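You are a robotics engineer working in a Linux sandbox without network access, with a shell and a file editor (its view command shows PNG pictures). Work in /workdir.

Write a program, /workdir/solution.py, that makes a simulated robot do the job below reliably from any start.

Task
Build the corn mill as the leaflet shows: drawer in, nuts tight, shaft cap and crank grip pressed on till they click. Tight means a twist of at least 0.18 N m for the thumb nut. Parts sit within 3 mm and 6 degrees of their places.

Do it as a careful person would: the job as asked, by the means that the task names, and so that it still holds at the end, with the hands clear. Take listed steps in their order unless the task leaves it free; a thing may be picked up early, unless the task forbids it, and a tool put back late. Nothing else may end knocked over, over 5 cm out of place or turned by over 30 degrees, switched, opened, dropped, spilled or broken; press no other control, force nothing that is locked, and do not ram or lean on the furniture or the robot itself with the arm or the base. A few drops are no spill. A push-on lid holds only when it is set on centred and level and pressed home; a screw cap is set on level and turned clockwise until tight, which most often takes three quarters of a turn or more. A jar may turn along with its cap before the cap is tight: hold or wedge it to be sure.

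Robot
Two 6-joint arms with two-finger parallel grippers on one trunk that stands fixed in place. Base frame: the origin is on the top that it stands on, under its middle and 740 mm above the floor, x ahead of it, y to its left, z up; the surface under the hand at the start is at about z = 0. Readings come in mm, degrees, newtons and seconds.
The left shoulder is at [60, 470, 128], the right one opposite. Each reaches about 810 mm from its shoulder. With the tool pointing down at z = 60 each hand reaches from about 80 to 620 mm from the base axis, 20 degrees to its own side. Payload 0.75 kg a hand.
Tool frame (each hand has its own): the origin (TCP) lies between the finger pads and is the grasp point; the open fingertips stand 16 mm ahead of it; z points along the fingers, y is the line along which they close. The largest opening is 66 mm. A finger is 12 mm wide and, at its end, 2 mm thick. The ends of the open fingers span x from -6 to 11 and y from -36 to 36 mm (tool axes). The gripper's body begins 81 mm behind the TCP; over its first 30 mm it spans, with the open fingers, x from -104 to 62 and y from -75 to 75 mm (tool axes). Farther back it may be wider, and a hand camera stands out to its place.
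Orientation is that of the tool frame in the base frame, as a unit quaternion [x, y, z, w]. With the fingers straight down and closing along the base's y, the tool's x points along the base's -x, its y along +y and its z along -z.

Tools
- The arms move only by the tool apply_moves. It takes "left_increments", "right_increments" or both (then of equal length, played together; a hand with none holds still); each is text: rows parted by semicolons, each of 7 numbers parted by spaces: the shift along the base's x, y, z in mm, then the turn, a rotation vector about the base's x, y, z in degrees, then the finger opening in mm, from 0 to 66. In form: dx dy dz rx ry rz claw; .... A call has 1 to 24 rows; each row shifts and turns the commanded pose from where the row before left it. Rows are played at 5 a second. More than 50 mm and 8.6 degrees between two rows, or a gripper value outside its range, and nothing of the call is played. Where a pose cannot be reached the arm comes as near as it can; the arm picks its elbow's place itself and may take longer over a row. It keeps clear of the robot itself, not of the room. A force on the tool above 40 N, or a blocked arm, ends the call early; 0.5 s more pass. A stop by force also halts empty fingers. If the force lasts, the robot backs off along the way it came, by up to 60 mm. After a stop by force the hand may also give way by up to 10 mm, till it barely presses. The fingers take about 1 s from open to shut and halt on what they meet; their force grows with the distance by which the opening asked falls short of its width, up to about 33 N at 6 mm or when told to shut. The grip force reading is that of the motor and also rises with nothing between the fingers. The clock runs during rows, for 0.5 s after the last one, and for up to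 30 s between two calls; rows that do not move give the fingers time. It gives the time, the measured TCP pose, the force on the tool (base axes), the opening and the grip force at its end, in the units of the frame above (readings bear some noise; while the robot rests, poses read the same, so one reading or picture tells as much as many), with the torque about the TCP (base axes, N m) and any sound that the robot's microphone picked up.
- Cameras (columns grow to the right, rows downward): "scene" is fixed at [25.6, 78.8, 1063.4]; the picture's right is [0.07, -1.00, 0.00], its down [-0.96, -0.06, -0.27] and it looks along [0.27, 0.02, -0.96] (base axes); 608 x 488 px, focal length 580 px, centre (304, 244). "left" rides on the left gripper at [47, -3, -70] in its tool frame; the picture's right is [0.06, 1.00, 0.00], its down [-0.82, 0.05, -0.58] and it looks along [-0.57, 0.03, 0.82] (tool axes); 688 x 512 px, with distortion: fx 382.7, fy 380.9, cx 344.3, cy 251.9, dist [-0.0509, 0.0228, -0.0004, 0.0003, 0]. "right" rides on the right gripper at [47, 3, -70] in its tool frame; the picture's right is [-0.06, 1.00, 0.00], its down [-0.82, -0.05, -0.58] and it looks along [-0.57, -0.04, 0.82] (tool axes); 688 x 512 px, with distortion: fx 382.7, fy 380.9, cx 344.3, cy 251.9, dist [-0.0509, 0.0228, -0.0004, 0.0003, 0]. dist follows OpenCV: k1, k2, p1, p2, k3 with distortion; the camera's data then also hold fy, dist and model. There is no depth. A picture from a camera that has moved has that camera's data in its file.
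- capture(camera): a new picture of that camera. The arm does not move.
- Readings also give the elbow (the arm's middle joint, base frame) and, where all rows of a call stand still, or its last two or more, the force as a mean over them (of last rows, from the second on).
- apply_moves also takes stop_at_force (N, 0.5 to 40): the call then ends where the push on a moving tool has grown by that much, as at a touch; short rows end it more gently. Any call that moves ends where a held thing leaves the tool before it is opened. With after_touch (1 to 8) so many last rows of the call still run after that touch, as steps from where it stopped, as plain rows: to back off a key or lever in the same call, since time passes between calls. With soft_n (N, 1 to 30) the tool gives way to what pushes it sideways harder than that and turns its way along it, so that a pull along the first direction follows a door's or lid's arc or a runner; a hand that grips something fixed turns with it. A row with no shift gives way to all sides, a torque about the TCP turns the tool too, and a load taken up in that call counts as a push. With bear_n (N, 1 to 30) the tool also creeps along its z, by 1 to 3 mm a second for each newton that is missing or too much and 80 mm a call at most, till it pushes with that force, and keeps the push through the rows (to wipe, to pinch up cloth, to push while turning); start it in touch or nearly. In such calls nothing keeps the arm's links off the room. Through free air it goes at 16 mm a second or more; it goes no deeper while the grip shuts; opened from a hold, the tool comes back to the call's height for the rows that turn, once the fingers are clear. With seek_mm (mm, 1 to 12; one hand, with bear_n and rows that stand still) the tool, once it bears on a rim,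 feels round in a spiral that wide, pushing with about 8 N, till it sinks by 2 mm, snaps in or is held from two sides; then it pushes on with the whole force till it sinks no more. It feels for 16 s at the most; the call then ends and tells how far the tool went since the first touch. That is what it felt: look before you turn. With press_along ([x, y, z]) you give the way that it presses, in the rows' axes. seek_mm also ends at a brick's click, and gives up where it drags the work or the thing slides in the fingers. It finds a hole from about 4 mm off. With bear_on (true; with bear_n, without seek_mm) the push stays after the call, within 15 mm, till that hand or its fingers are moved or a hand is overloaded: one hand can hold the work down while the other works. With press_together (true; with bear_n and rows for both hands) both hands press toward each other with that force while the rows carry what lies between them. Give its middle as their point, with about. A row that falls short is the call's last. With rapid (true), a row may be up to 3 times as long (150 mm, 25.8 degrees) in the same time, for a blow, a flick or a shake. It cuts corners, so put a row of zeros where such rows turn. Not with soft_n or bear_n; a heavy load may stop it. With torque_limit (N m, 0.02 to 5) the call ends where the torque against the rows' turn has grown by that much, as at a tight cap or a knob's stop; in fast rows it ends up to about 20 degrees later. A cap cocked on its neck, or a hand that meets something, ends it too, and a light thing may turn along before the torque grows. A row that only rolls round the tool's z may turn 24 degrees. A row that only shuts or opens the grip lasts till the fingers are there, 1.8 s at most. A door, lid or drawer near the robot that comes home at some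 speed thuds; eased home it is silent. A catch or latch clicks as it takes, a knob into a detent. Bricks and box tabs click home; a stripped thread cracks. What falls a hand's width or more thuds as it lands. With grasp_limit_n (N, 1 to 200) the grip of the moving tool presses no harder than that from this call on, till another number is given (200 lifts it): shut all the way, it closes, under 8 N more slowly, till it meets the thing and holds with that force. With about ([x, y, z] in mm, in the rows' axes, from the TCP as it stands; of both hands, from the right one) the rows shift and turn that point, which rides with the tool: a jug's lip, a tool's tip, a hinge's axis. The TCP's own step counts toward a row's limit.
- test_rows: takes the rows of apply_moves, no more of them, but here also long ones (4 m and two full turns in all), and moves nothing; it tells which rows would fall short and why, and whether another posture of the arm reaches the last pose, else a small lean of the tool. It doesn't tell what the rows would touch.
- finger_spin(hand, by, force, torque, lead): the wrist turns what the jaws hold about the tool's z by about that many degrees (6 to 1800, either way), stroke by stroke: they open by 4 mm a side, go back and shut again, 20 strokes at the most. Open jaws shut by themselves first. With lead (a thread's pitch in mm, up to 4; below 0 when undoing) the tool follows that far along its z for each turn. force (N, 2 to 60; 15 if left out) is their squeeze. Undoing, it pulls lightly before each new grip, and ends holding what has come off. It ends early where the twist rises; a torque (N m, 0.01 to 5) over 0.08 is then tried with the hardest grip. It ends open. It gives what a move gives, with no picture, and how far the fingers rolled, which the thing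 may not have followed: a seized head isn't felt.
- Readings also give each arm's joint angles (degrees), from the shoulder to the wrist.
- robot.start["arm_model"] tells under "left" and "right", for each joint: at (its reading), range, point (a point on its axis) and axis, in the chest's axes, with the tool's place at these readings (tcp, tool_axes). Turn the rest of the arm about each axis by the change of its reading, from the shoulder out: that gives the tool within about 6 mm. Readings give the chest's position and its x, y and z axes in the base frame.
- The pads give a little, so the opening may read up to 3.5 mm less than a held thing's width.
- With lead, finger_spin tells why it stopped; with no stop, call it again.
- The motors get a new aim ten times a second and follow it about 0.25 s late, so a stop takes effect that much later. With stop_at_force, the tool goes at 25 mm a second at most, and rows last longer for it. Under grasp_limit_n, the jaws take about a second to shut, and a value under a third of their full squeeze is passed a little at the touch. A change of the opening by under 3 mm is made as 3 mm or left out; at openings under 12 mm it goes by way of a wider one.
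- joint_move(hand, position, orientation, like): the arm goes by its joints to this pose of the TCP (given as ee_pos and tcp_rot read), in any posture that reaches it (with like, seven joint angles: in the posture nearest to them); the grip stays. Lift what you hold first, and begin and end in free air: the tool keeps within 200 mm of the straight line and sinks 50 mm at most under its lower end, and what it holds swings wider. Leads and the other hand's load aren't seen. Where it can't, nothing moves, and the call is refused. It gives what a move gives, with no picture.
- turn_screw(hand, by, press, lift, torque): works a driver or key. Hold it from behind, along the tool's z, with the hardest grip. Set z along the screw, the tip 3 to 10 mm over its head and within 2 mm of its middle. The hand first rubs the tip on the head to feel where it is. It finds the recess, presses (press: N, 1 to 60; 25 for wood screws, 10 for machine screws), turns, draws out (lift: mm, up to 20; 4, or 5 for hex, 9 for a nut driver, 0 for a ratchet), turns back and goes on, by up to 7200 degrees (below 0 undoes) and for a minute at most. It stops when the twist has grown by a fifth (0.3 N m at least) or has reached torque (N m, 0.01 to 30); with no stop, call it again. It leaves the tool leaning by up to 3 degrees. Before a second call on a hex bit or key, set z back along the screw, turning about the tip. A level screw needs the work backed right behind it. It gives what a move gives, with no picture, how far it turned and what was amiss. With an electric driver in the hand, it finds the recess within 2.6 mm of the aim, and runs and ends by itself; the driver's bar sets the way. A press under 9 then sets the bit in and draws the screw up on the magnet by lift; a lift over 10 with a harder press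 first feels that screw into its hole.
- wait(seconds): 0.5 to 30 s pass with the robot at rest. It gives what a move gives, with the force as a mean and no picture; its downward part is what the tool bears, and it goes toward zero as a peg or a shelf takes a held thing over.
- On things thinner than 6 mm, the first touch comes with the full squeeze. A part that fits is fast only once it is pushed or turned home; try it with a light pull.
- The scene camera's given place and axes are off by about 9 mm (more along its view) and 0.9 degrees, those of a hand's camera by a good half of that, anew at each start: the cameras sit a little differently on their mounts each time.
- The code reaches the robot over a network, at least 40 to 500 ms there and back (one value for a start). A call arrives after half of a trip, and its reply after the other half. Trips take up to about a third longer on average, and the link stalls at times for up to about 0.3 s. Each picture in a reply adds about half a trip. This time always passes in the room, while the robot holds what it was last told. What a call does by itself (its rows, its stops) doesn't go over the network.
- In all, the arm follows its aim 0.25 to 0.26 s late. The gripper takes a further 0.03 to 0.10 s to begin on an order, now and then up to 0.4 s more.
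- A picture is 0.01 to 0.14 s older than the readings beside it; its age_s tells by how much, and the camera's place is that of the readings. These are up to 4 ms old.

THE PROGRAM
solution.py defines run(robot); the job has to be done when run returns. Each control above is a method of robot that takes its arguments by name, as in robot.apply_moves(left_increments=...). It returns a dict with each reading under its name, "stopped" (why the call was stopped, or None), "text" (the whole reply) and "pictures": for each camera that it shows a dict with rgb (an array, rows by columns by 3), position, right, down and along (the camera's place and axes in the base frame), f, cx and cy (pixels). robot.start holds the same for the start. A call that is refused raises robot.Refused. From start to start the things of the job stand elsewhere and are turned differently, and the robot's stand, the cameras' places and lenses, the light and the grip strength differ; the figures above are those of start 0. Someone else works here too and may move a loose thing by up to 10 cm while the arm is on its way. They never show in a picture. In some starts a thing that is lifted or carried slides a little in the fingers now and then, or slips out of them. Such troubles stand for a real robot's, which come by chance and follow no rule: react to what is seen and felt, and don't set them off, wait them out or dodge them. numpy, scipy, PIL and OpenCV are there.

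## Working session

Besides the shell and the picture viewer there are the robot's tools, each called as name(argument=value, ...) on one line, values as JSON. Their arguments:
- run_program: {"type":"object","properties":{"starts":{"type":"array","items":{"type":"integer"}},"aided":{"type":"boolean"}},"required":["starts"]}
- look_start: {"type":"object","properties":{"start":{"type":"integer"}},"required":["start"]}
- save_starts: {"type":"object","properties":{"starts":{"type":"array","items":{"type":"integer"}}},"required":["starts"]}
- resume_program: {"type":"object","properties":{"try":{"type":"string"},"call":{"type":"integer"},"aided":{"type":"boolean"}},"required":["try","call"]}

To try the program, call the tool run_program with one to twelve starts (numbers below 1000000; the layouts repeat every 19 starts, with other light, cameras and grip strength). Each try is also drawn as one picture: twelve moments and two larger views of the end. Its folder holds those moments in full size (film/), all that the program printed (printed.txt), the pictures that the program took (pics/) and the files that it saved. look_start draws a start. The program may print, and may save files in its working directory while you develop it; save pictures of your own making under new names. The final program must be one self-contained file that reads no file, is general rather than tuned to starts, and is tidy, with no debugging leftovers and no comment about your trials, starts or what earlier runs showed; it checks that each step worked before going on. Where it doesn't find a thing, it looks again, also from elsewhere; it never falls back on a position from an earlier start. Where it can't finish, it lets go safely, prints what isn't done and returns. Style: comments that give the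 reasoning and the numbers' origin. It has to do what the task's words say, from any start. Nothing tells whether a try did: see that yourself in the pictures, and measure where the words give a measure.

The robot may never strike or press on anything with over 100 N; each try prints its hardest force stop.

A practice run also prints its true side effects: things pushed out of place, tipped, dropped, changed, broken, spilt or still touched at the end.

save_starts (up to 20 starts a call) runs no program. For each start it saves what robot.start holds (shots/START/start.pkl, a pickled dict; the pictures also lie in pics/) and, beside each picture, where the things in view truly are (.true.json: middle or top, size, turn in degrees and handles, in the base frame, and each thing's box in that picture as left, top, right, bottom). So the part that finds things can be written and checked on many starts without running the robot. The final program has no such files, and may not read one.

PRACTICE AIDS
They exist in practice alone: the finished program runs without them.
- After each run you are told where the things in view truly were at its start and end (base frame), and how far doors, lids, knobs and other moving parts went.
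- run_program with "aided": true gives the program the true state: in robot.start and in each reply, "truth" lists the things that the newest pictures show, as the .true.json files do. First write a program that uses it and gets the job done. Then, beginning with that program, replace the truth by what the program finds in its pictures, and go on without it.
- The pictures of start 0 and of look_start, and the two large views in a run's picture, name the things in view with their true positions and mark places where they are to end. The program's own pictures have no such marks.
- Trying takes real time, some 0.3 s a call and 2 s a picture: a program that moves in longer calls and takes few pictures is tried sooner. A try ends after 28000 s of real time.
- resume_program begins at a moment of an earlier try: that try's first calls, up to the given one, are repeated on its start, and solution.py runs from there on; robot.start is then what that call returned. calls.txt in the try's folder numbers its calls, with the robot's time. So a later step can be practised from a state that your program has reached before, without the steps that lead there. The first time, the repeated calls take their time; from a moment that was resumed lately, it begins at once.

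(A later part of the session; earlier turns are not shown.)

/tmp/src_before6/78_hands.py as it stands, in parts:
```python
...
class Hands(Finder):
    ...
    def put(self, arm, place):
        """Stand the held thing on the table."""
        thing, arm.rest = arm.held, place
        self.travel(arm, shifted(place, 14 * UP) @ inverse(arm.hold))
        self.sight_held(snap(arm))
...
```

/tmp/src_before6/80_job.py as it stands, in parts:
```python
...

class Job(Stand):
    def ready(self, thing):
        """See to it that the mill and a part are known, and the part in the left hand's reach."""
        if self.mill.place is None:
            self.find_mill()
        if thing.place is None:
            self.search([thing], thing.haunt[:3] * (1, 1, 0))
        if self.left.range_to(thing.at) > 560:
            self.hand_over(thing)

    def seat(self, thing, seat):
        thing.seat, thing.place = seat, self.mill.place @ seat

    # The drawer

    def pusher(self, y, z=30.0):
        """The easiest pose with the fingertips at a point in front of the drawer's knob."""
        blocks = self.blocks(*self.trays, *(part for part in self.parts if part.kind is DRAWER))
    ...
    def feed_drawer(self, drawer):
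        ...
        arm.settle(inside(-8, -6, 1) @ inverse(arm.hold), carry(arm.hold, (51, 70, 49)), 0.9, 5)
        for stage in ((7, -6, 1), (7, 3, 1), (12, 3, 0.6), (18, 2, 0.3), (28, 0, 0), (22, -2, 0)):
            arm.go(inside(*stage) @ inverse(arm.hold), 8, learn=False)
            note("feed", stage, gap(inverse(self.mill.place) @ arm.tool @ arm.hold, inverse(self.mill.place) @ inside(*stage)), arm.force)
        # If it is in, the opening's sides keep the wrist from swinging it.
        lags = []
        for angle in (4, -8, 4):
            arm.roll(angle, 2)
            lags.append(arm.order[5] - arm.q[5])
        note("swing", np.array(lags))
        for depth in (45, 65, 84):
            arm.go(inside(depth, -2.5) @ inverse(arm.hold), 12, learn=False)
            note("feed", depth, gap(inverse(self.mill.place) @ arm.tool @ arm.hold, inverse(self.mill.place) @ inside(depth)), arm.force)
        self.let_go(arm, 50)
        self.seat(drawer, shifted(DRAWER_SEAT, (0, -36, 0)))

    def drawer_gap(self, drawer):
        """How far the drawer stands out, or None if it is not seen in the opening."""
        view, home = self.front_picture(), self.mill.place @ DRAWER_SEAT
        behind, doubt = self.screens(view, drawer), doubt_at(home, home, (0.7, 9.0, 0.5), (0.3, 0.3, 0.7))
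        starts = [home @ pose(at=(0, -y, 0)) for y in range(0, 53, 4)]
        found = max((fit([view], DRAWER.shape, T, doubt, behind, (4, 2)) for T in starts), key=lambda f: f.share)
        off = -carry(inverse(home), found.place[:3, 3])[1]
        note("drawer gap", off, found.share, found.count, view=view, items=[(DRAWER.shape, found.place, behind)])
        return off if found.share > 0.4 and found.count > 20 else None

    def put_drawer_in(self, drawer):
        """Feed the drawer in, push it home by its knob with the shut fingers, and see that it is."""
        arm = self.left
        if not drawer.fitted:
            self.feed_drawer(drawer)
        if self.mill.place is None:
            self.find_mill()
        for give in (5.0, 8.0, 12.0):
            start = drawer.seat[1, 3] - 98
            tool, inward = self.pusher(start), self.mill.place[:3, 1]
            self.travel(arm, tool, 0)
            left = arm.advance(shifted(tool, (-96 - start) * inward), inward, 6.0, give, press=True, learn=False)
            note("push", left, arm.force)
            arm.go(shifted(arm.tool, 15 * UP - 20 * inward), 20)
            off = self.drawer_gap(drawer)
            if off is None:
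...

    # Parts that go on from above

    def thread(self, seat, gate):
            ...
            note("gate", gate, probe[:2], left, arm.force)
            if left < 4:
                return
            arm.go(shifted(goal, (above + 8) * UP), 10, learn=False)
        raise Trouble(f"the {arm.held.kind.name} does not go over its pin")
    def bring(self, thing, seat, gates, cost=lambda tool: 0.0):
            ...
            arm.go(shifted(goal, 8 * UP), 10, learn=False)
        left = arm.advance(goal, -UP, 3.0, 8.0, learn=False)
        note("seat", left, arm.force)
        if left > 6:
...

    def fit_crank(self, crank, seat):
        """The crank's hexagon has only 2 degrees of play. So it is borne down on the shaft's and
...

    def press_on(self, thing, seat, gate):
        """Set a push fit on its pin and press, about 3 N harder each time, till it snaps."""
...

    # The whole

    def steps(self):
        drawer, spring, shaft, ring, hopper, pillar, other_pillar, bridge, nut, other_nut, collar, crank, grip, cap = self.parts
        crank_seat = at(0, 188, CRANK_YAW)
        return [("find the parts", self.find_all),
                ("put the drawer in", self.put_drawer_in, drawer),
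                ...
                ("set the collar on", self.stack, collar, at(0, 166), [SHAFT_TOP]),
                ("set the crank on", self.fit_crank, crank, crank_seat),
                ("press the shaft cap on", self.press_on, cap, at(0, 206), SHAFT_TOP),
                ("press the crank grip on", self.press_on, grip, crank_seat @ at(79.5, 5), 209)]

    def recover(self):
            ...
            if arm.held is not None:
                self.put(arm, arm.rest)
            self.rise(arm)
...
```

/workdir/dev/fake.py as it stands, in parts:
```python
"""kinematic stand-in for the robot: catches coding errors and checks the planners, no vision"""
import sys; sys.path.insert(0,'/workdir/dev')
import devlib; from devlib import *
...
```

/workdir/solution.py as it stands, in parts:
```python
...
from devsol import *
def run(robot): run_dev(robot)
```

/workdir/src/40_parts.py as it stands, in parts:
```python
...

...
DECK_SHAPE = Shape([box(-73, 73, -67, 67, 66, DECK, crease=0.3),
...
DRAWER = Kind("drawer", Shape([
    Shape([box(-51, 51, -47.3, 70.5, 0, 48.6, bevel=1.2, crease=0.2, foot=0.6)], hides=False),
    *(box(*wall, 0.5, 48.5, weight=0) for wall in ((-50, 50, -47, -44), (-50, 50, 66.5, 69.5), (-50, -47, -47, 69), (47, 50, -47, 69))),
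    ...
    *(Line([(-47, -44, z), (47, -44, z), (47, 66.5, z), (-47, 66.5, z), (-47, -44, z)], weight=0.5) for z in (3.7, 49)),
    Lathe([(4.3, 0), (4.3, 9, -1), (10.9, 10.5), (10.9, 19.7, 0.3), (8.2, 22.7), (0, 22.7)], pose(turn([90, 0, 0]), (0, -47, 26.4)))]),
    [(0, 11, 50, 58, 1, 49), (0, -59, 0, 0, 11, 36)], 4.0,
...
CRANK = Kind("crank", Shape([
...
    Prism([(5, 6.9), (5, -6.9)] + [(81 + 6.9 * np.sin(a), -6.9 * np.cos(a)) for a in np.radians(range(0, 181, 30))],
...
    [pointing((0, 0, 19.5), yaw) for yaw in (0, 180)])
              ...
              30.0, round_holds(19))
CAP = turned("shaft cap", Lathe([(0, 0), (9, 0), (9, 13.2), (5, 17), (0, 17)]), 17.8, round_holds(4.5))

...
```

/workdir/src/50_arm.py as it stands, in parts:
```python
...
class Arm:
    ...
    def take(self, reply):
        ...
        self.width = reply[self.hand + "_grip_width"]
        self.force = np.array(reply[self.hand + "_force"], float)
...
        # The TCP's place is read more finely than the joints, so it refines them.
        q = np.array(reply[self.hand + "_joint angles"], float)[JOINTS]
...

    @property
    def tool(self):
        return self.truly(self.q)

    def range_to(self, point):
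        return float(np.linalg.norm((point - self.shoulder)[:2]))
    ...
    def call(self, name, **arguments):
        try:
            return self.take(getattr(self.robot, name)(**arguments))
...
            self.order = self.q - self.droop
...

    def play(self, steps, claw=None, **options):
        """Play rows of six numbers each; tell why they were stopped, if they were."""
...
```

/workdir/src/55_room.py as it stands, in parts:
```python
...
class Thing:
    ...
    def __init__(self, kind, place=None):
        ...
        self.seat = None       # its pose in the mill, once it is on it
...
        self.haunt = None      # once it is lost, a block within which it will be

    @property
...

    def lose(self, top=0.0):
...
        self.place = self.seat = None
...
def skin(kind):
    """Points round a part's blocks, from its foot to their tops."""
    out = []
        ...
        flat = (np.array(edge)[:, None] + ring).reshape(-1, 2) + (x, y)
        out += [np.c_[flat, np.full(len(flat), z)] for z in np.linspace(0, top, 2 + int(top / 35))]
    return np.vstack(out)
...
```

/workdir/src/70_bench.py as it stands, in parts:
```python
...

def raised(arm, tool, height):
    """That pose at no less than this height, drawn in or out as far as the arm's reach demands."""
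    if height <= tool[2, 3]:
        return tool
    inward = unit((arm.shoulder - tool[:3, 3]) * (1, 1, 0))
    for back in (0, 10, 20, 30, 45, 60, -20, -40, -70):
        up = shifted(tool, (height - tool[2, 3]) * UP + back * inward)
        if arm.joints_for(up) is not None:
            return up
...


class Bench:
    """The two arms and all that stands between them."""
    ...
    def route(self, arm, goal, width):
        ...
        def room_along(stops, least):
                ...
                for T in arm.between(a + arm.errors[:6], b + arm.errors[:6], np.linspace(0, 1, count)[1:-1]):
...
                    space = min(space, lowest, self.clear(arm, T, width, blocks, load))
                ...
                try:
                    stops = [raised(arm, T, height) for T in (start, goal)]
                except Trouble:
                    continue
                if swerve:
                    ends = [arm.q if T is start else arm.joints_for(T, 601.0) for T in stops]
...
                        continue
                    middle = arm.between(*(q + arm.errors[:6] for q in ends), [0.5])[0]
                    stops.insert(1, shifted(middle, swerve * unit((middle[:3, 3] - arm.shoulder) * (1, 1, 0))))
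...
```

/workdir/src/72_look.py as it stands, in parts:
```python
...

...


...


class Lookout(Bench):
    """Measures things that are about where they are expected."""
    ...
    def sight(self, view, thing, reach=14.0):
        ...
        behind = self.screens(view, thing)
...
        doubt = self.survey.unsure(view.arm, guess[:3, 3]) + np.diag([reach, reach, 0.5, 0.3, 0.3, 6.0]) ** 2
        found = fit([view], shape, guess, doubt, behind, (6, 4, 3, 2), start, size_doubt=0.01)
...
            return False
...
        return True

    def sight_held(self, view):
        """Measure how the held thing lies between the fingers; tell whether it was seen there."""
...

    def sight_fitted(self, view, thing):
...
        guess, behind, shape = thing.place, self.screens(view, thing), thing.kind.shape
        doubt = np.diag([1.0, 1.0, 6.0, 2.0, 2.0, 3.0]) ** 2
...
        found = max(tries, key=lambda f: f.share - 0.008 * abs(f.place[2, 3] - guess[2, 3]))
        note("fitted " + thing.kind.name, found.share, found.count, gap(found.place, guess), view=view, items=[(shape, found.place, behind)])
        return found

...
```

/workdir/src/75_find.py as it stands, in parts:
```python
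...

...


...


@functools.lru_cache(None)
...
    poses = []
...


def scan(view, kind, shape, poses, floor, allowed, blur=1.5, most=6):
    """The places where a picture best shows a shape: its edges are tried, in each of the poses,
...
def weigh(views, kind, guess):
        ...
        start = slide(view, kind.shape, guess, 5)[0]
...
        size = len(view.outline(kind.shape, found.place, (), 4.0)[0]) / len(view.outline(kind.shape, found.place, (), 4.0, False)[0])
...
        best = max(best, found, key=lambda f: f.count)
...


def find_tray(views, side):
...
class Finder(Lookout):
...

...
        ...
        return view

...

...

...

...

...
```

```bash
cd /workdir && git init -q . 2>/dev/null; cp -r src /tmp/src_before6; cat > /tmp/e.py <<'E'
import sys; sys.path.insert(0,'/workdir/dev')
from ed import *
# ---- parts
sub(40,"box(-51, 51, -48, 70.5, 0, 49, bevel","box(-51, 51, -47.3, 70.5, 0, 48.6, bevel")
sub(40,"Lathe([(4.3, 0), (4.3, 9, -1), (10.7, 11), (10.7, 19.3, 0.3), (8, 22), (0, 22)], pose(turn([90, 0, 0]), (0, -48, 25)))",
       "Lathe([(4.3, 0), (4.3, 9, -1), (10.9, 10.5), (10.9, 19.7, 0.3), (8.2, 22.7), (0, 22.7)], pose(turn([90, 0, 0]), (0, -47, 26.4)))")
sub(40,"Lathe([(0, 0), (10.7, 0), (10.7, 16, 0.4), (0, 16)]), Line(circle(0, 0, 16, 4.46, 6)),","Lathe([(0, 0), (10.9, 0), (10.9, 16, 0.4), (0, 16)]), Line(circle(0, 0, 16, 4.7, 6)),")
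sub(40,"Prism([(5, 6.7), (5, -6.7)] + [(81 + 6.7 * np.sin(a), -6.7 * np.cos(a))","Prism([(5, 6.9), (5, -6.9)] + [(81 + 6.9 * np.sin(a), -6.9 * np.cos(a))")
sub(40,"0, 8.4, bevel=0.8, foot=0.6),\n    Lathe([(3.8, 8.4), (3.8, 23), (3.1, 24), (0, 24)], pose(at=(79.5, 0, 0)))]),\n    [(0, 0, 0, 0, 10.7, 16), (43, 0, 38, 0, 6.7, 8.4), (79.5, 0, 0, 0, 3.8, 24)], 21.4,",
       "0, 8, bevel=0.8, foot=0.6),\n    Lathe([(3.9, 8), (3.9, 23), (3.2, 24), (0, 24)], pose(at=(THROW, 0, 0)))]),\n    [(0, 0, 0, 0, 10.9, 16), (43, 0, 38, 0, 6.9, 8), (THROW, 0, 0, 0, 3.9, 24)], 21.8,")
sub(40,"ROD, ROD_TOP, PIN_TOP, DECK = 58.1, 184.0, 104.0, 75.5","ROD, ROD_TOP, PIN_TOP, DECK, THROW = 58.1, 184.0, 104.0, 75.5, 80.0")
sub(40,"(8.9, 0), (8.9, 13.2)","(9, 0), (9, 13.2)")
# ---- arm
sub(50,"        self.rest = None                                          # where that thing can be set down\n","")
sub(50,"        return self.take(getattr(self.robot, name)(**arguments))\n",
"""        try:
            return self.take(getattr(self.robot, name)(**arguments))
        except self.robot.Refused as refusal:
            self.order = self.q - self.droop
            raise Trouble(f"the robot refused a move: {refusal}") from refusal
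""")
sub(50,"""        self.force = np.array(reply[self.hand + "_force"], float)
""","""        self.force = np.array(reply[self.hand + "_force"], float)
        self.twist = reply[self.hand + "_wrist_torque"][2]
""")
# ---- room
sub(55,"""        self.haunt = None      # once it is lost, a block within which it will be
""","""        self.rest = None       # where it stood last on the table
        self.haunt = None      # once it is lost, a block within which it will be
""")
sub(55,"        far = 100 + np.linalg.norm(skin(self.kind)[:, :2], axis=1).max()\n        self.haunt = np.array([*self.at[:2], 0, 0, 0, far, max(top, self.kind.height + 4)])",
       "        wide = np.linalg.norm(skin(self.kind)[:, :2], axis=1).max()\n        self.haunt = np.array([*self.at[:2], 0, 0, 0, 100 + wide, max(top, self.kind.height + 4, min(2 * wide, 90))])")
sub(55,'"""Points round a part\'s blocks, at its foot and at their tops."""','"""Points round a part\'s blocks, from its foot to their tops."""')
sub(55,"for z in (0, top)]","for z in np.linspace(0, top, 2 + int(top / 35))]")
# ---- bench
between(70,"def raised(","class Bench",'''def raised(arm, tool, height):
    """That pose at no less than this height, drawn in or out as far as the arm's reach demands."""
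    if height <= tool[2, 3]:
        return tool
    inward = unit((arm.shoulder - tool[:3, 3]) * (1, 1, 0))
    for back in (0, 10, 20, 30, 45, 60, -20, -40, -70):
        up = shifted(tool, (height - tool[2, 3]) * UP + back * inward)
        if arm.joints_for(up) is not None:
            return up
    raise Trouble(f"the {arm.hand} hand cannot rise to {height:.0f} mm")


''')
sub(70,"""                stops = [raised(arm, T, height) for T in (start, goal)]
                if any(T is None for T in stops):
                    continue
""","""                try:
                    stops = [raised(arm, T, height) for T in (start, goal)]
                except Trouble:
                    continue
""")
sub(70,"lowest = carry(T, [(0, 0, 16)] if load is None else load)[:, 2].min()","lowest = min(carry(T, p)[:, 2].min() for p in (hand_skin(round(width)), load) if p is not None)")
sub(70,"""                    ends = [arm.q if T is start else arm.joints_for(T, 601.0) for T in stops]
""","""                    ends = [arm.q if T is start else arm.joints_for(T, 601.0) for T in stops]
                    if any(q is None for q in ends):
                        continue
""")
# ---- look
sub(72,'''class Lookout(Bench):''','''def moved_on_top(guess, found, kind):
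    """The guess, shifted and turned on its level top as the found pose is."""
    spin = 0 if kind.round and abs(guess[2, 2]) > 0.9 else gap(found, guess)[5]
    return pose(turn(spin * UP) @ guess[:3, :3], (*found[:2, 3], guess[2, 3]))


def colour_share(view, kind, place):
    pixels = view.pixels_of(kind.shape, place)
    return view.read(view.coloured(LOOKS[kind][0]), pixels).mean() if len(pixels) else 0.0


class Lookout(Bench):''')
between(72,"        start = slide(view, shape, guess, reach, behind, (0,) if","    def sight_held",'''        start = slide(view, shape, guess, reach, behind, (0,) if thing.kind.round and thing.upright else (-6, 0, 6))[0]
        doubt = self.survey.unsure(view.arm, guess[:3, 3]) + np.diag([reach, reach, 0.5, 0.3, 0.3, 6.0]) ** 2
        found = fit([view], shape, guess, doubt, behind, (6, 4, 3, 2), start, size_doubt=0.01)
        colour = colour_share(view, thing.kind, found.place)
        note("sight " + thing.kind.name, found.share, found.count, gap(found.place, guess), colour, view=view, items=[(shape, found.place, behind)])
        # White on cream, or wood on wood, shows few edges; the right colour then makes up for some.
        if found.share < 0.42 - 0.12 * (colour > 0.6) or found.count < 12:
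            return False
        thing.place = moved_on_top(guess, found.place, thing.kind)
        thing.place[2, 3] = found.place[2, 3]
        return True

''')
between(72,"    def sight_fitted",None,'''    def sight_fitted(self, view, thing):
        """The best fit of a part on its pin, at its seat or stuck above it."""
        guess, behind, shape = thing.place, self.screens(view, thing), thing.kind.shape
        doubt = np.diag([1.0, 1.0, 6.0, 2.0, 2.0, 3.0]) ** 2
        tries = [fit([view], shape, guess, doubt, behind, (5, 3, 2), shifted(guess, z * UP), size_doubt=0.01) for z in (0, 4, 8, 13, 19, 26)]
        found = max(tries, key=lambda f: f.share - 0.008 * abs(f.place[2, 3] - guess[2, 3]))
        note("fitted " + thing.kind.name, found.share, found.count, gap(found.place, guess), view=view, items=[(shape, found.place, behind)])
        return found

    def best_of(self, view, thing, places):
        """Which of some places a picture agrees with best for a thing, and how well."""
        behind, scores = self.screens(view, thing), []
        for place in places:
            points, runs, weights = view.outline(thing.kind.shape, place, behind, 3.0)
            scores.append(view.agreement(carry(place, points), runs @ place[:3, :3].T, weights, 0.8) * (len(points) > 20))
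        return int(np.argmax(scores)), max(scores)
''')
sub(55,'''    def lose(self''','''    @property
    def upright(self):
        return lean_of(self.place) < 20

    def lose(self''')
# ---- find
between(75,"def stances(kind)","def scan(",'''# How else a part can come to rest after a fall: turned by so much about its x and then about y.
# The odd angles follow from the shapes, such as the shaft's cone.
ON_SIDE, ON_HEAD = (0, 90), (180, 0)
FALLEN = {SPRING: [ON_SIDE], RING: [ON_SIDE], PILLAR: [ON_SIDE], NUT: [ON_SIDE], COLLAR: [ON_SIDE], SHAFT: [(0, 95.4)],
          GRIP: [(0, 79.4), ON_SIDE, ON_HEAD], CAP: [ON_SIDE, ON_HEAD], HOPPER: [(0, 75.1), ON_HEAD], BRIDGE: [(90, 0)],
          CRANK: [(180, -5.2), (90, 2.9), (-90, 2.9)], DRAWER: []}


def resting(kind, rot):
    """A part turned so, with its lowest point on the table."""
    return pose(rot, -UP * (kind.shape.edges(rot.T @ (0, 9000, 0), 2.0)[0] @ rot[2]).min())


@functools.lru_cache(None)
def stances(kind, fallen):
    """A part's poses on a level top, so finely turned that its far end moves by 8 mm a step."""
    poses = []
    for roll, pitch in [(0, 0)] + (FALLEN[kind] if fallen else []):
        place = resting(kind, turn([0, pitch, 0]) @ turn([roll, 0, 0])) if roll or pitch else np.eye(4)
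        far = np.linalg.norm(((skin(kind) - LOOKS[kind][2]) @ place[:3, :3].T)[:, :2], axis=1).max()
        yaws = [0] if kind.round and not pitch else np.arange(0, 360 if kind.round else kind.period, min(15, 460 / far))
        poses += [upright(0, 0, 0, yaw) @ place for yaw in yaws]
    return poses


''')
between(75,"        found = fit([view], kind.shape, guess, (3, 3, 1.5","def find_tray",'''        found = fit([view], kind.shape, guess, (3, 3, 1.5, 0.7, 0.7, 6), (), (4, 3, 2), start)
        size = len(view.outline(kind.shape, found.place, (), 4.0)[0]) / len(view.outline(kind.shape, found.place, (), 4.0, False)[0])
        merit += size * (found.share * min(1.0, colour_share(view, kind, found.place) / 0.6) - 0.5)
        best = max(best, found, key=lambda f: f.count)
    return merit / len(views), moved_on_top(guess, best.place, kind)


''')
between(75,"    def detect(self","    def search(",'''    def veil(self, view):
        """Blank out in a picture all the things that are known already."""
        for thing in [self.mill] + self.parts:
            if thing.place is not None and thing is not view.arm.held:
                view.hidden |= view.cover(thing.kind.shape, thing.place)
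        return view

    def candidates(self, views, thing, near=None):
        """The places, with their merit and the best first, where pictures may show a part."""
        kind, known = thing.kind, self.blocks(*self.trays, *(t for t in self.parts if t.place is None))

        def free(points):
            close = True if near is None else np.linalg.norm((points - near)[:, :2], axis=1) < 30
            return (table_room(points, known) > 0) & (points[:, 0] > -60) & (points[:, 0] < 620) & close

        # Only a part that has been lost may have fallen over, and it is still likelier to stand.
        poses = stances(kind, thing.haunt is not None)
        hits = distinct([hit for view in views for hit in scan(view, kind, kind.shape, poses, self.floor, free, most=10)], kind)
        weighed = [weigh(views, kind, place) for _, place in hits[:6 if thing.haunt is None else 14]]
        weighed = sorted(((merit - 0.03 * (lean_of(place) > 20), place) for merit, place in weighed), key=lambda w: -w[0])
        note("detect " + kind.name, near is not None, *(np.r_[100 * m, T[:2, 3], lean_of(T)].astype(int).tolist() for m, T in weighed[:3]),
             view=views[0] if weighed and thing.haunt is not None else None, items=[(kind.shape, T, ()) for _, T in weighed[:1]])
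        return weighed

    def detect(self, views, thing):
        """Look for one part in some pictures of the same ground. What these leave in doubt, its
        being there or which way up it is, is settled from close by."""
        kind, tried = thing.kind, []
        for merit, place in self.candidates(views, thing):
            point = carry(place, LOOKS[kind][2])
            if merit < -0.12 or len(tried) > 1:
                return
            if any(np.linalg.norm(point - other) < 25 for other in tried):
                continue
            tried.append(point)
            if merit < 0.15 or thing.haunt is not None:
                arm = self.nearer(point)
                drop = next((drop for drop in (115, 135, 165) if self.view_of(arm, point, 0, drop) is not None), 190)
                close = [self.look_at(arm, point, side * np.sign(arm.shoulder[1]), drop) for side in (-25, 45)]
                close = [self.veil(view) for view in close if view is not None]
                if close:
                    merit, place = next(iter(self.candidates(close, thing, point)), (-1.0, None))
            if merit > 0.0:
                thing.place = place
                for view in views:
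                    view.hidden |= view.cover(kind.shape, place)
                return

    def detect_all(self, views, things):
        views = [self.veil(view) for view in views if view is not None]
        for thing in sorted(things, key=lambda t: list(LOOKS).index(t.kind)):
            if thing.place is None and views:
                self.detect(views, thing)

''')
# ---- hands
sub(78,'''class Hands(Finder):
''','''# To stand a fallen part up: the point of it that is taken, its width there, and the lean from
# which it will drop back on its foot when let go, with some margin.
RIGHTING = {SPRING: ((0, 0, 7), 15.6, 28), SHAFT: ((0, 0, 58), 9.8, 8), RING: ((0, 0, 20), 47.6, 32), HOPPER: ((0, 0, 14), 55.8, 27),
            PILLAR: ((0, 0, 50), 15.8, 3), NUT: ((0, 0, 8), 24.7, 35), COLLAR: ((0, 0, 11), 33.4, 35), GRIP: ((0, 0, 26), 30.0, 15),
            CAP: ((0, 0, 7), 18.0, 28), BRIDGE: ((0, 0, 6), 12.0, 45), CRANK: ((34, 0, 4), 11.0, 45)}


class Hands(Finder):
''')
between(78,"    def pick(self","    def put(self",'''    def take(self, arm, thing, hold, width, rise):
        """Come down `rise` mm with open fingers and close them on a thing of that width."""
        goal, claw = thing.place @ hold, arm.claw
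        arm.settle(drawn_back(goal, rise - 6), within=1.5, tries=3)
        arm.go(drawn_back(goal, 3), 12)
        arm.settle(goal, within=0.9, tries=4)
        closed = arm.grip(0)
        if not max(0.8, width - 4.8) < closed < width + 4:
            arm.grip(claw)
            arm.go(drawn_back(goal, rise), 20)
            thing.lose()
            raise Trouble(f"the fingers closed to {closed:.1f} mm on the {thing.kind.name}")
        # Closing centres the thing between the pads.
        arm.held, arm.hold = thing, inverse(arm.tool) @ thing.place
        arm.hold[1, 3] = inverse(hold)[1, 3]
        thing.rest, thing.seat = thing.rest if thing.fitted else thing.place, None

    def pick(self, arm, thing, hold, lift=24.0):
        """Take a standing part and lift it, by default clear of the tray's pegs."""
        kind = thing.kind
        rise = hover(thing, thing.place @ hold)
        above = drawn_back(thing.place @ hold, rise)
        self.clear_for(arm)
        # Fingers that are nearly shut would hide most of a thing that is held by its wall.
        self.travel(arm, above, 66 if kind.width < 5 and self.clear(arm, above, 66, self.blocks()) > 5 else opening(kind))
        if not self.sight(snap(arm), thing):
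            thing.lose()
            raise Trouble(f"the {kind.name} is no longer where it was")
        if arm.claw != opening(kind):
            arm.grip(opening(kind))
        self.take(arm, thing, hold, kind.width, rise)
        arm.go(shifted(thing.place @ hold, lift * UP), 15)

    def let_go(self, arm, rise):
        thing, tool = arm.held, arm.tool
        thing.place = tool @ arm.hold
        arm.relax()
        arm.grip(arm.width + 12)
        arm.held = None
        arm.go(drawn_back(tool, rise), 20)

''')
sub(78,"        thing, arm.rest = arm.held, place\n","        thing = arm.held\n        thing.rest = place\n")
open('/workdir/src/78_hands.py','a').write('''
    def headroom(self, tool, width):
        """How far the hand, from a little above its fingertips on, stays over table and trays."""
        points = hand_skin(round(width))
        points = carry(tool, points[points[:, 2] < -12])
        return min(points[:, 2].min(), room(points, np.vstack([tray.blocks() for tray in self.trays])))

    def righting_holds(self, thing, claw):
        """The ways to take a fallen part: the tool's pose, the level axis about which the part has
        to be turned up, and how far the hand leans about that axis against the turn."""
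        kind, place = thing.kind, thing.place
        middle = carry(place, RIGHTING[kind][0])
        if lean_of(place) < 135:
            axes = [unit(np.cross(place[:3, 2], UP))]
        else:
            axes = [heading(a) for a in (range(0, 360, 30) if kind.round else yaw_of(place) + np.array([0, 180]))]
        floor = self.floor(middle[None])[0]
        # A round part is taken across its axis, so the hand can lean; a long one only from above.
        for axis, lean, side in itertools.product(axes, (0, 15, 25, 35, 43) if kind.round else (0,), (-90, 90)):
            tool = pose(turn(-lean * axis) @ pinch((0, 0, 0), bearing(axis) + side + 90 * (not kind.round))[:3, :3], middle)
            tool = tool @ pose(at=(-3.5, 0, -9))
            tool = shifted(tool, UP * max(0.0, floor + 2 - carry(tool, [(-2, 0, 16), (9, 0, 16)])[:, 2].min()))
            # The hopper's funnel is in the way of fingers that come from its side.
            if self.headroom(tool, claw) > 4 and (kind is not HOPPER or tool[:3, 2] @ place[:3, 2] > -0.45):
                yield tool, axis, lean, side

    def plan_righting(self, arm, thing, claw):
        """The hold, and the pose at which to let go, that turn a fallen part most nearly by a
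        quarter turn toward upright. Failing that, it is only laid down where there is more room."""
        kind, blocks = thing.kind, self.blocks(thing)
        loose = self.blocks(thing, *self.trays)
        points, costs = self.spots(self.mill.at, self.blocks(thing, self.mill))
        costs = costs + 3 * np.maximum(0, 85 - table_room(points, blocks))
        need, best, known = min(lean_of(thing.place), 96.0), (np.inf, None, None), {}

        def put_down(hold, rot):
            """The easiest pose for the part, turned so, just over the table at a free spot."""
            place, options = resting(kind, rot), [(np.inf, None)]
            place = shifted(place, UP * max(0.0, 3 - carry(place @ hold, hand_skin(round(claw)))[:, 2].min()))
            place = shifted(place, -carry(place, LOOKS[kind][2]) * (1, 1, 0))
            for k, yaw in itertools.product(np.argsort(costs)[:16:5], range(0, 360, 30)):
                there = upright(*points[k], yaw) @ place
                if self.headroom(there @ hold, claw) > 2.9 + 4 * kind.round and room(carry(there, skin(kind)), blocks) > 10:
                    options.append((self.awkwardness(arm, there @ hold, 50, claw, blocks) + costs[k] / 5, there))
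            return min(options, key=lambda option: option[0])

        for tool, axis, lean, side in self.righting_holds(thing, claw):
            first, hold = self.awkwardness(arm, tool, hover(thing, tool), claw, loose), inverse(thing.place) @ tool
            for angle in {0.0} | {min(need, lean + more) for more in (30, 40, 47, 53)}:
                cost = first + (2 * (need - angle) if need - angle <= RIGHTING[kind][2] + 6 * (need > 95.9) else 300 + angle)
                if cost < best[0]:
                    rot, key = turn(angle * axis) @ thing.place[:3, :3], (lean, side, angle, kind.round or round(bearing(axis)))
                    if key not in known:
                        second, there = put_down(hold, rot)
                        known[key] = second, None if there is None else there @ hold
                    if cost + known[key][0] < best[0]:
                        best = (cost + known[key][0], hold, known[key][1] @ inverse(hold))
        note("righting", kind.name, arm.hand, best[0], best[1] is not None and np.r_[lean_of(thing.place), 180 - lean_of(thing.place @ best[1]), 180 - lean_of(best[2] @ best[1]), lean_of(best[2])])
        return best

    def right_up(self, thing):
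        """Turn a fallen part by up to a quarter turn toward upright, and set it down again."""
        width = RIGHTING[thing.kind][1]
        claw = min(66.0, width + 17)
        arms = [arm for arm in self.arms if arm.range_to(thing.at) < 660]
        plans = [(*self.plan_righting(arm, thing, claw), arm) for arm in arms]
        _, hold, place, arm = min(plans, key=lambda plan: plan[0], default=(None,) * 4)
        if hold is None:
            raise Trouble(f"the fallen {thing.kind.name} cannot be taken")
        self.clear_for(arm)
        view = self.look_at(arm, carry(thing.place, LOOKS[thing.kind][2]), 0, 125)
        if view is not None and not self.sight(view, thing):
            thing.lose()
            raise Trouble(f"the fallen {thing.kind.name} is no longer where it was")
        rise = hover(thing, thing.place @ hold)
        self.travel(arm, drawn_back(thing.place @ hold, rise), claw)
        self.take(arm, thing, hold, width, rise)
        arm.go(shifted(arm.tool, 24 * UP), 15)
        self.put(arm, place)
        thing.lose()
''')
# ---- stand
sub(79,"""        least, chart = min(space[moved.argmin()] - 2, 12), space.reshape(len(xs), len(ys)).astype(np.float32)
""","""        least, chart = min(space[moved.argmin()] - 2, 12), space.reshape(len(xs), len(ys)).astype(np.float32)
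        regions = cv2.connectedComponents((chart >= least).astype(np.uint8), connectivity=4)[1].ravel()
        cost += 99999 * (regions != regions[moved.argmin()])
""")
sub(79,"+ 9999 * ((space < 12) & (moved > 1) | (reach > (520 if with_lane else 420)))","\n        # What is beyond a limit costs much, yet is still better than giving up.\n        cost += beyond(12 - space) * (moved > 1) + beyond(reach - (520 if with_lane else 420))")
sub(79,"np.maximum(0, 30 - space) \n","np.maximum(0, 30 - space)\n")
sub(79,"+ 9999 * ((lane < 10) | (hand < 220) | (hand > 555))","+ beyond(10 - lane) + beyond(np.abs(hand - 387) - 168)")
sub(79,"class Stand(Hands):",'''def beyond(excess):
    return (excess > 0) * (2500 + 150 * excess)


class Stand(Hands):''')
sub(79,'''from straight above."""
''','''from straight above."""

    slides = 0    # how often it has been slid for the present purpose
''')
between(79,"        for gain in (70, 70",None,'''        while self.slides < 14:
            stops = self.plan_stand(with_lane, 60 * 1.7 ** max(0, self.slides - 1))
            note("stand", self.mill.at[:2], *(p[:2] for p in stops))
            if not stops:
                return
            self.slides += 1
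            self.slide_mill(stops[0])
''')
E
python3 /tmp/e.py && rm -rf .git && grep -n "beyond" src/*.py | cut -c1-150
```

```text
src/55_room.py:67:    they run on, the housing beyond it and the camera before it."""
src/75_find.py:115:        beyond = table_room(window, Thing(TRAY, upright(0, 0, 0, yaw)).blocks()).reshape(101, 101)
src/75_find.py:116:        inside, around = (beyond < 0).astype(np.float32), (np.abs(beyond - 12) < 12).astype(np.float32)
src/79_stand.py:5:def beyond(excess):
src/79_stand.py:33:        # What is beyond a limit costs much, yet is still better than giving up.
src/79_stand.py:34:        cost += beyond(12 - space) * (moved > 1) + beyond(reach - (520 if with_lane else 420))
src/79_stand.py:40:            cost += 4 * np.maximum(0, 30 - lane) + 2 * np.maximum(0, hand - 500) + beyond(10 - lane) + beyond(np.abs(hand - 387) - 
```

```bash
cd /workdir && which git; cat > /tmp/e.py <<'E'
import sys; sys.path.insert(0,'/workdir/dev')
from ed import *
sub(75,"""        beyond = table_room(window, Thing(TRAY, upright(0, 0, 0, yaw)).blocks()).reshape(101, 101)
        inside, around = (beyond < 0).astype(np.float32), (np.abs(beyond - 12) < 12).astype(np.float32)""",
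"""        out = table_room(window, Thing(TRAY, upright(0, 0, 0, yaw)).blocks()).reshape(101, 101)
        inside, around = (out < 0).astype(np.float32), (np.abs(out - 12) < 12).astype(np.float32)""")
between(80,"    def ready(self","    def seat(self",'''    def ready(self, thing):
        """See to it that the mill is known, and that a part stands within the left hand's reach."""
        if self.mill.place is None:
            self.find_mill()
        for tries in range(6):
            if thing.place is None:
                self.search([thing], thing.haunt[:3] * (1, 1, 0))
            if thing.upright:
                break
            if tries == 5:
                raise Trouble(f"the {thing.kind.name} cannot be stood up")
            self.right_up(thing)
        if self.left.range_to(thing.at) > 560:
            self.hand_over(thing)

''')
between(80,"        for stage in ((7, -6, 1)","    # Parts that go on from above",'''        try:
            for stage in ((7, -6, 1), (7, 3, 1), (12, 3, 0.6), (18, 2, 0.3), (28, 0, 0), (22, -2, 0)):
                arm.go(inside(*stage) @ inverse(arm.hold), 8, learn=False)
                note("feed", stage, gap(inverse(self.mill.place) @ arm.tool @ arm.hold, inverse(self.mill.place) @ inside(*stage)), arm.force)
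            # If it is in, the opening's sides keep the wrist from swinging it, and that joint lags.
            lags = []
            for angle in (4, -8, 4):
                arm.roll(angle, 2)
                lags.append(arm.order[5] - arm.q[5])
            note("swing", np.array(lags))
            if lags[0] - lags[1] < 1.2:
                raise Trouble("the drawer has not found its opening")
            for depth in (45, 65, 84):
                arm.go(inside(depth, -2.5) @ inverse(arm.hold), 12, learn=False)
                note("feed", depth, gap(inverse(self.mill.place) @ arm.tool @ arm.hold, inverse(self.mill.place) @ inside(depth)), arm.force)
        except Trouble:
            # It has to be out from under the deck before the hand may rise.
            if arm.held is not None:
                arm.go(inside(-25, -3) @ inverse(arm.hold), 10, learn=False)
            raise
        self.let_go(arm, 50)
        self.seat(drawer, shifted(DRAWER_SEAT, (0, -36, 0)))

    def drawer_gap(self, drawer):
        """Measure how far the drawer stands out of its opening; None if it is not seen there."""
        view, offs = self.front_picture(), np.arange(-3, 100, 0.5)
        k, score = self.best_of(view, drawer, [self.mill.place @ shifted(DRAWER_SEAT, (0, -off, 0)) for off in offs])
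        note("drawer gap", offs[k], score, view=view, items=[(DRAWER.shape, self.mill.place @ shifted(DRAWER_SEAT, (0, -offs[k], 0)), self.screens(view, drawer))])
        if score < 0.36:
            return None
        self.seat(drawer, shifted(DRAWER_SEAT, (0, -offs[k] * (offs[k] > 1.5), 0)))
        return offs[k]

    def close_drawer(self, drawer):
        """Push the drawer home by its knob with the shut fingers, and see that it is."""
        arm = self.left
        for give in (6.0, 9.0, 12.0):
            start = drawer.seat[1, 3] - 98
            tool, inward = self.pusher(start), self.mill.place[:3, 1]
            self.travel(arm, tool, 0)
            left = arm.advance(shifted(tool, (-96 - start) * inward), inward, 6.0, give, press=True, learn=False)
            note("push", left, arm.force)
            arm.go(shifted(arm.tool, 15 * UP - 20 * inward), 20)
            off = self.drawer_gap(drawer)
            if off is None:
                drawer.lose()
                raise Trouble("the drawer is not seen in its opening")
            if off <= 1.5:
                return
        raise Trouble("the drawer does not close")

    def put_drawer_in(self, drawer):
        if self.mill.place is None:
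            self.find_mill()
        if drawer.place is None and np.linalg.norm(drawer.haunt[:2] - self.mill.at[:2]) < 130:
            self.drawer_gap(drawer)    # lost so near, it may be in the opening
        if not drawer.fitted:
            self.feed_drawer(drawer)
        self.close_drawer(drawer)
        self.slides = 0

''')
sub(80,"            if left < 4:\n                return\n","            if left < 2:\n                return\n")
between(80,"        left = arm.advance(goal, -UP, 3.0, 8.0, learn=False)\n        note(\"seat\"","    def fit_crank",'''        # Should it jam on the way, it mostly slides on once it is let go; the picture will tell.
        left = arm.advance(goal, -UP, 3.0, 8.0, learn=False)
        note("seat", left, arm.force)
        return seat

    def check_seat(self, thing):
        """See that a part sits where it should. One picture that shows it there is enough; what
        seems amiss in one is looked at from other sides."""
        arm, high = self.left, None
        for side in (None, 0, 50, -50):
            view = snap(arm) if side is None else self.look_at(arm, thing.at + thing.kind.height * UP / 2, side, 150)
            if view is None:
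                continue
            found = self.sight_fitted(self.checked(view), thing)
            if found.share > 0.33 and found.count > 8:
                if found.place[2, 3] < thing.at[2] + 3.6:
                    return
                high = found.place
        if high is None:
            thing.lose()
            raise Trouble(f"the {thing.kind.name} is not seen on the mill")
        self.seat(thing, shifted(thing.seat, (high[2, 3] - thing.at[2]) * UP))
        raise Trouble(f"the {thing.kind.name} sticks above its seat")

    def release(self, thing, seat):
        self.let_go(self.left, 30)
        self.seat(thing, seat)
        self.check_seat(thing)

    def stack(self, thing, seat, gates, fall=0.0, cost=lambda tool: 0.0):
        """Set a part on. Where the hand cannot follow it right down, it slides the last `fall` mm."""
        self.release(thing, shifted(self.bring(thing, shifted(seat, fall * UP), gates, cost), -fall * UP))

    def screw_on(self, nut, seat):
        """The nut slides down its rod till 7 mm above the bridge, where it takes the thread, of
        about 1.1 mm pitch. From there it is turned by strokes of the wrist, some seven of them."""
        arm, claw = self.left, NUT.width + 10
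        if not nut.fitted or nut.seat[2, 3] > seat[2, 3] + 10:
            self.stack(nut, shifted(seat, 7 * UP), [ROD_TOP], 2, lambda tool: 99 * (180 - lean_of(tool)))
        if self.mill.place is None:
            self.find_mill()

        def over(yaw, rise=0.0):
            # The fingertips stay 8 mm above the bridge, on which they must not catch.
            return pointing(carry(self.mill.place @ seat, (0, 0, 24 + rise)), yaw)

        def take_nut(roll):
            # A nut held off the wrist's axis drags the whole mill round, so each grip is aimed anew.
            arm.roll(facing - arm.q[5])
            self.mill_picture(arm)
            arm.roll(roll - arm.q[5])
            arm.settle(over(bearing(-arm.tool[:3, 0])), (0, 0, 10), 0.6, 5)
            note("aim", gap(arm.tool, over(bearing(-arm.tool[:3, 0]))), self.mill.at[:2], yaw_of(self.mill.place))
            if abs(arm.grip(0) - NUT.width) > 3.5:
                arm.grip(claw)
                raise Trouble("the fingers did not close on the thumb nut")

        def free_nut():
            arm.relax()
            arm.grip(claw)

        def holds_twist():
            # 0.18 N m is asked; about 0.06 of the reading is the wrist's own friction.
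            twists = []
            while len(twists) < 18 and max(twists, default=0) < 0.33:
                arm.roll(-2, 2)
                twists.append(arm.twist)
            note("tight", np.array(twists) * 100, arm.width)
            return max(twists) > 0.27

        inward = bearing(self.mill.at - nut.at)
        yaw = min((inward + aside for aside in (0, 20, -20)), key=lambda a: self.awkwardness(arm, over(a), 20, claw, self.blocks(nut)))
        self.travel(arm, over(yaw, 20), claw)
        arm.go(over(yaw, 3), 12)
        facing = arm.q[5]
        for _ in range(13):
            take_nut(166)
            stopped = arm.roll(-166 - arm.q[5], torque_limit=0.12)
            note("stroke", arm.q[5], bool(stopped), arm.width)
            free_nut()
            if stopped:
                take_nut(np.clip(facing, -110, 160))
                tight = holds_twist()
                free_nut()
                if tight:
                    break
        else:
            raise Trouble("the thumb nut turns without getting tight")
        arm.roll(facing - arm.q[5])
        arm.go(shifted(arm.tool, 26 * UP), 20)
        self.seat(nut, seat)
        self.check_seat(nut)

''')
between(80,"    def press_on","    # The whole",'''    def measure_crank(self, crank):
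        """The crank turns freely with the shaft and sags on it, so it is measured whenever that
        counts. Tell where the tip of its pin is in the mill."""
        if self.mill.place is None:
            self.find_mill()
        for side in (0, 45, -45):
            view = self.look_at(self.left, carry(crank.place, (THROW / 2, 0, 8)), side, 125)
            if view is None:
                continue
            self.checked(view)
            places = [crank.place @ upright(0, 0, 0, yaw) for yaw in range(-180, 180, 2)]
            guess, behind = places[self.best_of(view, crank, places)[0]], self.screens(view, crank)
            found = fit([view], CRANK.shape, guess, doubt_at(guess, guess, (0.5, 0.5, 1.0), (1.0, 2.5, 3.0)), behind, (5, 3, 2))
            seen = inverse(self.mill.place) @ found.place
            note("crank", found.share, found.count, yaw_of(seen), carry(seen, (THROW, 0, 24)), view=view, items=[(CRANK.shape, found.place, behind)])
            if found.share > 0.4 and found.count > 25:
                self.seat(crank, at(0, crank.seat[2, 3], yaw_of(seen)))
                return carry(seen, (THROW, 0, 24))
        raise Trouble("the crank is not seen on the shaft")

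    def press_on(self, thing, seat, gate):
        """Set a push fit on its pin and press, about 3 N harder each time, till it snaps."""
        arm = self.left
        if thing not in self.snapped:
            snaps = arm.snaps
            seat = shifted(self.bring(thing, shifted(seat, 2 * UP), [gate]), -2 * UP)
            goal = self.mill.place @ seat @ inverse(arm.hold)
            for depth in np.arange(3, 37, 3):
                if arm.snaps > snaps or arm.move(shifted(goal, -depth * UP), 10, learn=False):
                    break
                note("press", depth, gap(arm.tool, goal)[:3], arm.force, arm.reply.get("heard"))
            self.let_go(arm, 30)
            self.seat(thing, seat)
            if arm.snaps == snaps:
                raise Trouble(f"the {thing.kind.name} does not snap on")
            self.snapped.append(thing)

    def press_grip_on(self, grip, crank):
        self.ready(grip)
        x, y, tip = self.measure_crank(crank)
        self.press_on(grip, upright(x, y, tip - 16), tip)

    def turn_crank(self, grip, crank):
        """Should the pressing have turned the crank, lead it back by its grip."""
        arm = self.left
        for _ in range(4):
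            x, y, tip = self.measure_crank(crank)
            self.seat(grip, upright(x, y, tip - 16))
            off = wrap(CRANK_YAW - yaw_of(crank.seat))
            if abs(off) < 1.8:    # 2.5 mm at the grip
                return
            hold, _ = self.choose(arm, grip, [grip.place], 20, lambda tool: 99 * (180 - lean_of(tool)))
            tool = grip.place @ hold
            self.travel(arm, drawn_back(tool, hover(grip, tool)), opening(GRIP))
            arm.settle(tool, within=0.9, tries=4)
            arm.grip(0)
            for angle in np.linspace(0, off, 2 + int(abs(off) / 6))[1:]:
                goal = nudged(tool, np.r_[np.zeros(5), angle], self.mill.at)
                arm.go(pose(tool[:3, :3], goal[:3, 3]), 6, learn=False)
            arm.settle(pose(tool[:3, :3], goal[:3, 3]), within=0.7, tries=4)
            arm.relax()
            arm.grip(opening(GRIP))
            arm.go(shifted(arm.tool, 35 * UP), 20)
        raise Trouble("the crank does not stay at its angle")

    def check_drawer(self, drawer):
        if self.mill.place is None:
            self.find_mill()
        off = self.drawer_gap(drawer)
        if off is None:
            raise Trouble("the drawer is not seen in its opening")
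        if off > 1.5:
            self.close_drawer(drawer)

''')
sub(80,"class Job(Stand):\n",'''class Job(Stand):
    def __init__(self, robot):
        super().__init__(robot)
        self.snapped = []    # the push fits that have been heard to go home

''')
between(80,"        crank_seat = at(0, 188","        return [(","")
sub(80,"crank, crank_seat),","crank, at(0, 188, CRANK_YAW)),")
sub(80,'''self.press_on, grip, crank_seat @ at(79.5, 5), 209)]''','''self.press_grip_on, grip, crank),
                ("turn the crank to its place", self.turn_crank, grip, crank),
                ("see that the drawer has stayed in", self.check_drawer, drawer)]''')
sub(80,"self.put(arm, arm.rest)","self.put(arm, arm.held.rest)")
open('/workdir/src/80_job.py','a').write('''
    def park(self):
        """Leave both hands empty and well clear of the mill."""
        self.recover()
        for arm in self.arms:
            self.clear_for(arm)
''')
open('/workdir/src/90_run.py','w').write('''

def run(robot):
    job = Job(robot)
    steps = job.steps()
    try:
        while steps:
            job.attempt(*steps[0][1:])
            steps.pop(0)
    except Trouble as trouble:
        print(f"Stopped, since {trouble}. Not done: " + "; ".join(step[0] for step in steps) + ".")
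    try:
        job.attempt(job.park)
    except Trouble as trouble:
        print(f"The hands are not parked, since {trouble}.")
    if not steps:
        print("The mill is built.")
''')
open('/workdir/src/00_head.txt','w').write('''"""Builds the hand corn mill in the order of its leaflet.

The hand cameras find and measure all things by fitting the edges of solid models, whose sizes
were measured from pictures of the parts. The mill's body serves as a landmark on which each arm
learns the errors of its readings. The body is slid to where the left hand can work on it from
straight above; the right hand brings over the parts that the left one cannot reach. Each step is
checked by sight, touch or sound, and is begun anew when a part has slipped, fallen or been moved.
"""
''')
open('/workdir/dev/build.py','w').write('''import glob,re,sys
s=open('/workdir/src/00_head.txt').read()+''.join(open(f).read() for f in sorted(glob.glob('/workdir/src/[1-9]*.py')))
s=re.sub(r'(?m)^ *note\\(.*\\n( {13}view=.*\\n)?','',s)
assert 'note(' not in s
compile(s,'solution','exec'); open(sys.argv[1] if len(sys.argv)>1 else '/workdir/solution.py','w').write(s); print(len(s.splitlines()),'lines')
''')
E
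python3 /tmp/e.py && python3 dev/build.py /tmp/sol.py; cat dev/fake.py; cat > /tmp/t.py <<'E'
import sys; sys.path.insert(0,'/workdir/dev')
from rep import *
class A: held=None
for d in ('37','38','40','41','42','43','44'):
    R=recs('025_start'+d,'drawer gap'); M=recs('025_start'+d,'mill'); F=[r for r in recs('025_start'+d,'sight drawer')][:1]
    pre=[m for m in M if m['n']<F[0]['n']][-1]; out=[]
    for m in [pre]+[[x for x in M if x['n']==r['n']][0] for r in R]:
        v=m['view']; B=m['found'][0]; offs=np.arange(-3,100,.5); sc=[]
        for y in offs:
            T=B@shifted(DRAWER_SEAT,(0,-y,0)); p,t,w=v.outline(DRAWER.shape,T,[BODY.at(B)],3.0); sc.append(v.agreement(carry(T,p),t@T[:3,:3].T,w,0.8))
        out.append(f'{offs[np.argmax(sc)]}:{max(sc):.2f}')
    print(d,out)
E
python3 /tmp/t.py
```

```text
2342 lines
"""kinematic stand-in for the robot: catches coding errors and checks the planners, no vision"""
import sys; sys.path.insert(0,'/workdir/dev')
import devlib; from devlib import *
class Fake:
    Refused=RuntimeError
    def __init__(s,n):
        s.start=pickle.load(open(f'/workdir/shots/{n}/start.pkl','rb')); s.o=dict(s.start,stopped=None); s.t=0; s.calls=0; s.pics=0
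        s.start['truth']=max((json.load(open(f))['things'] for f in glob.glob(f'/workdir/shots/{n}/pics/*.true.json')),key=len)
        s.ch={h:Chain(s.start,h) for h in('left','right')}; s.q={h:np.array(s.start[h+'_joint angles'])[JOINTS] for h in s.ch}; s.want=lambda h:7.6
    def wait(s,**k): return s.o
    def apply_moves(s,**k):
        for h in s.ch:
            if h+'_increments' not in k: continue
            T=s.ch[h].forward(s.q[h])[0]
            for r in k[h+'_increments'].split(';'):
                r=np.array(r.split(),float); assert np.linalg.norm(r[:3])<=50 and np.linalg.norm(r[3:6])<=(8.6 if r[:3].any() else 24),r
                T=nudged(T,r[:6]); q=s.ch[h].solve(T,s.q[h]); assert q is not None,('unreachable row',h,T[:3,3])
                assert np.all(q>s.ch[h].range[:,0]) and np.all(q<s.ch[h].range[:,1]),('range',q); s.q[h]=q; s.t+=.2
            s.o=dict(s.o); s.o[h+'_ee_pos']=T[:3,3].copy(); s.o[h+'_tcp_rot']=Rotation.from_matrix(T[:3,:3]).as_quat(); s.o[h+'_joint angles']=np.insert(s.q[h],2,0)
            s.o[h+'_grip_width']=r[6] if r[6]>0 else s.want(h); s.t+=.8; s.calls+=1; s.o['time_s']=s.t
            s.o['stopped']='torque' if 'torque_limit' in k else None; s.o['heard']='snap'; s.o[h+'_force']=[0,0,-11]
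        return s.o
def blind(n):
    rb=Fake(n); job=Job(rb); fill_from_truth(job,rb.start)
    class V: pass
    def snap(arm):
        v=V(); v.arm=arm; v.tool=arm.tool; rb.pics+=1; return v
    devlib.snap=snap; devlib.slide=lambda v,s,T,*a,**k:(T,-abs(wrap(yaw_of(T)-yaw_of(job.mill.place)))); job.sight_mill=lambda *a:True; job.sight_held=lambda *a:True; job.sight_fitted=lambda v,t:t.place
    def sight(v,t,*a): rb.want=lambda h:t.kind.width; return True
    job.sight=sight
    def dg(d): job.front_picture(); return 0
    job.drawer_gap=dg
    sl=job.slide_mill
    def slide(g): rb.want=lambda h:7.6; sl(g)
    job.slide_mill=slide
    for a in (job.left,job.right): a.band=a.band*0
    return rb,job
37 ['2.0:0.33', '0.0:0.57']
38 ['2.0:0.29', '0.0:0.54']
40 ['-2.5:0.35', '-0.5:0.63', '0.0:0.68']
41 ['2.0:0.34', '-0.5:0.73']
42 ['2.0:0.32', '37.5:0.51', '-0.5:0.65']
43 ['1.5:0.34', '-0.5:0.67']
44 ['1.5:0.43', '0.0:0.70', '-0.5:0.72']which: no git in (/usr/local/sbin:/usr/local/bin:/usr/sbin:/usr/bin:/sbin:/bin)
```

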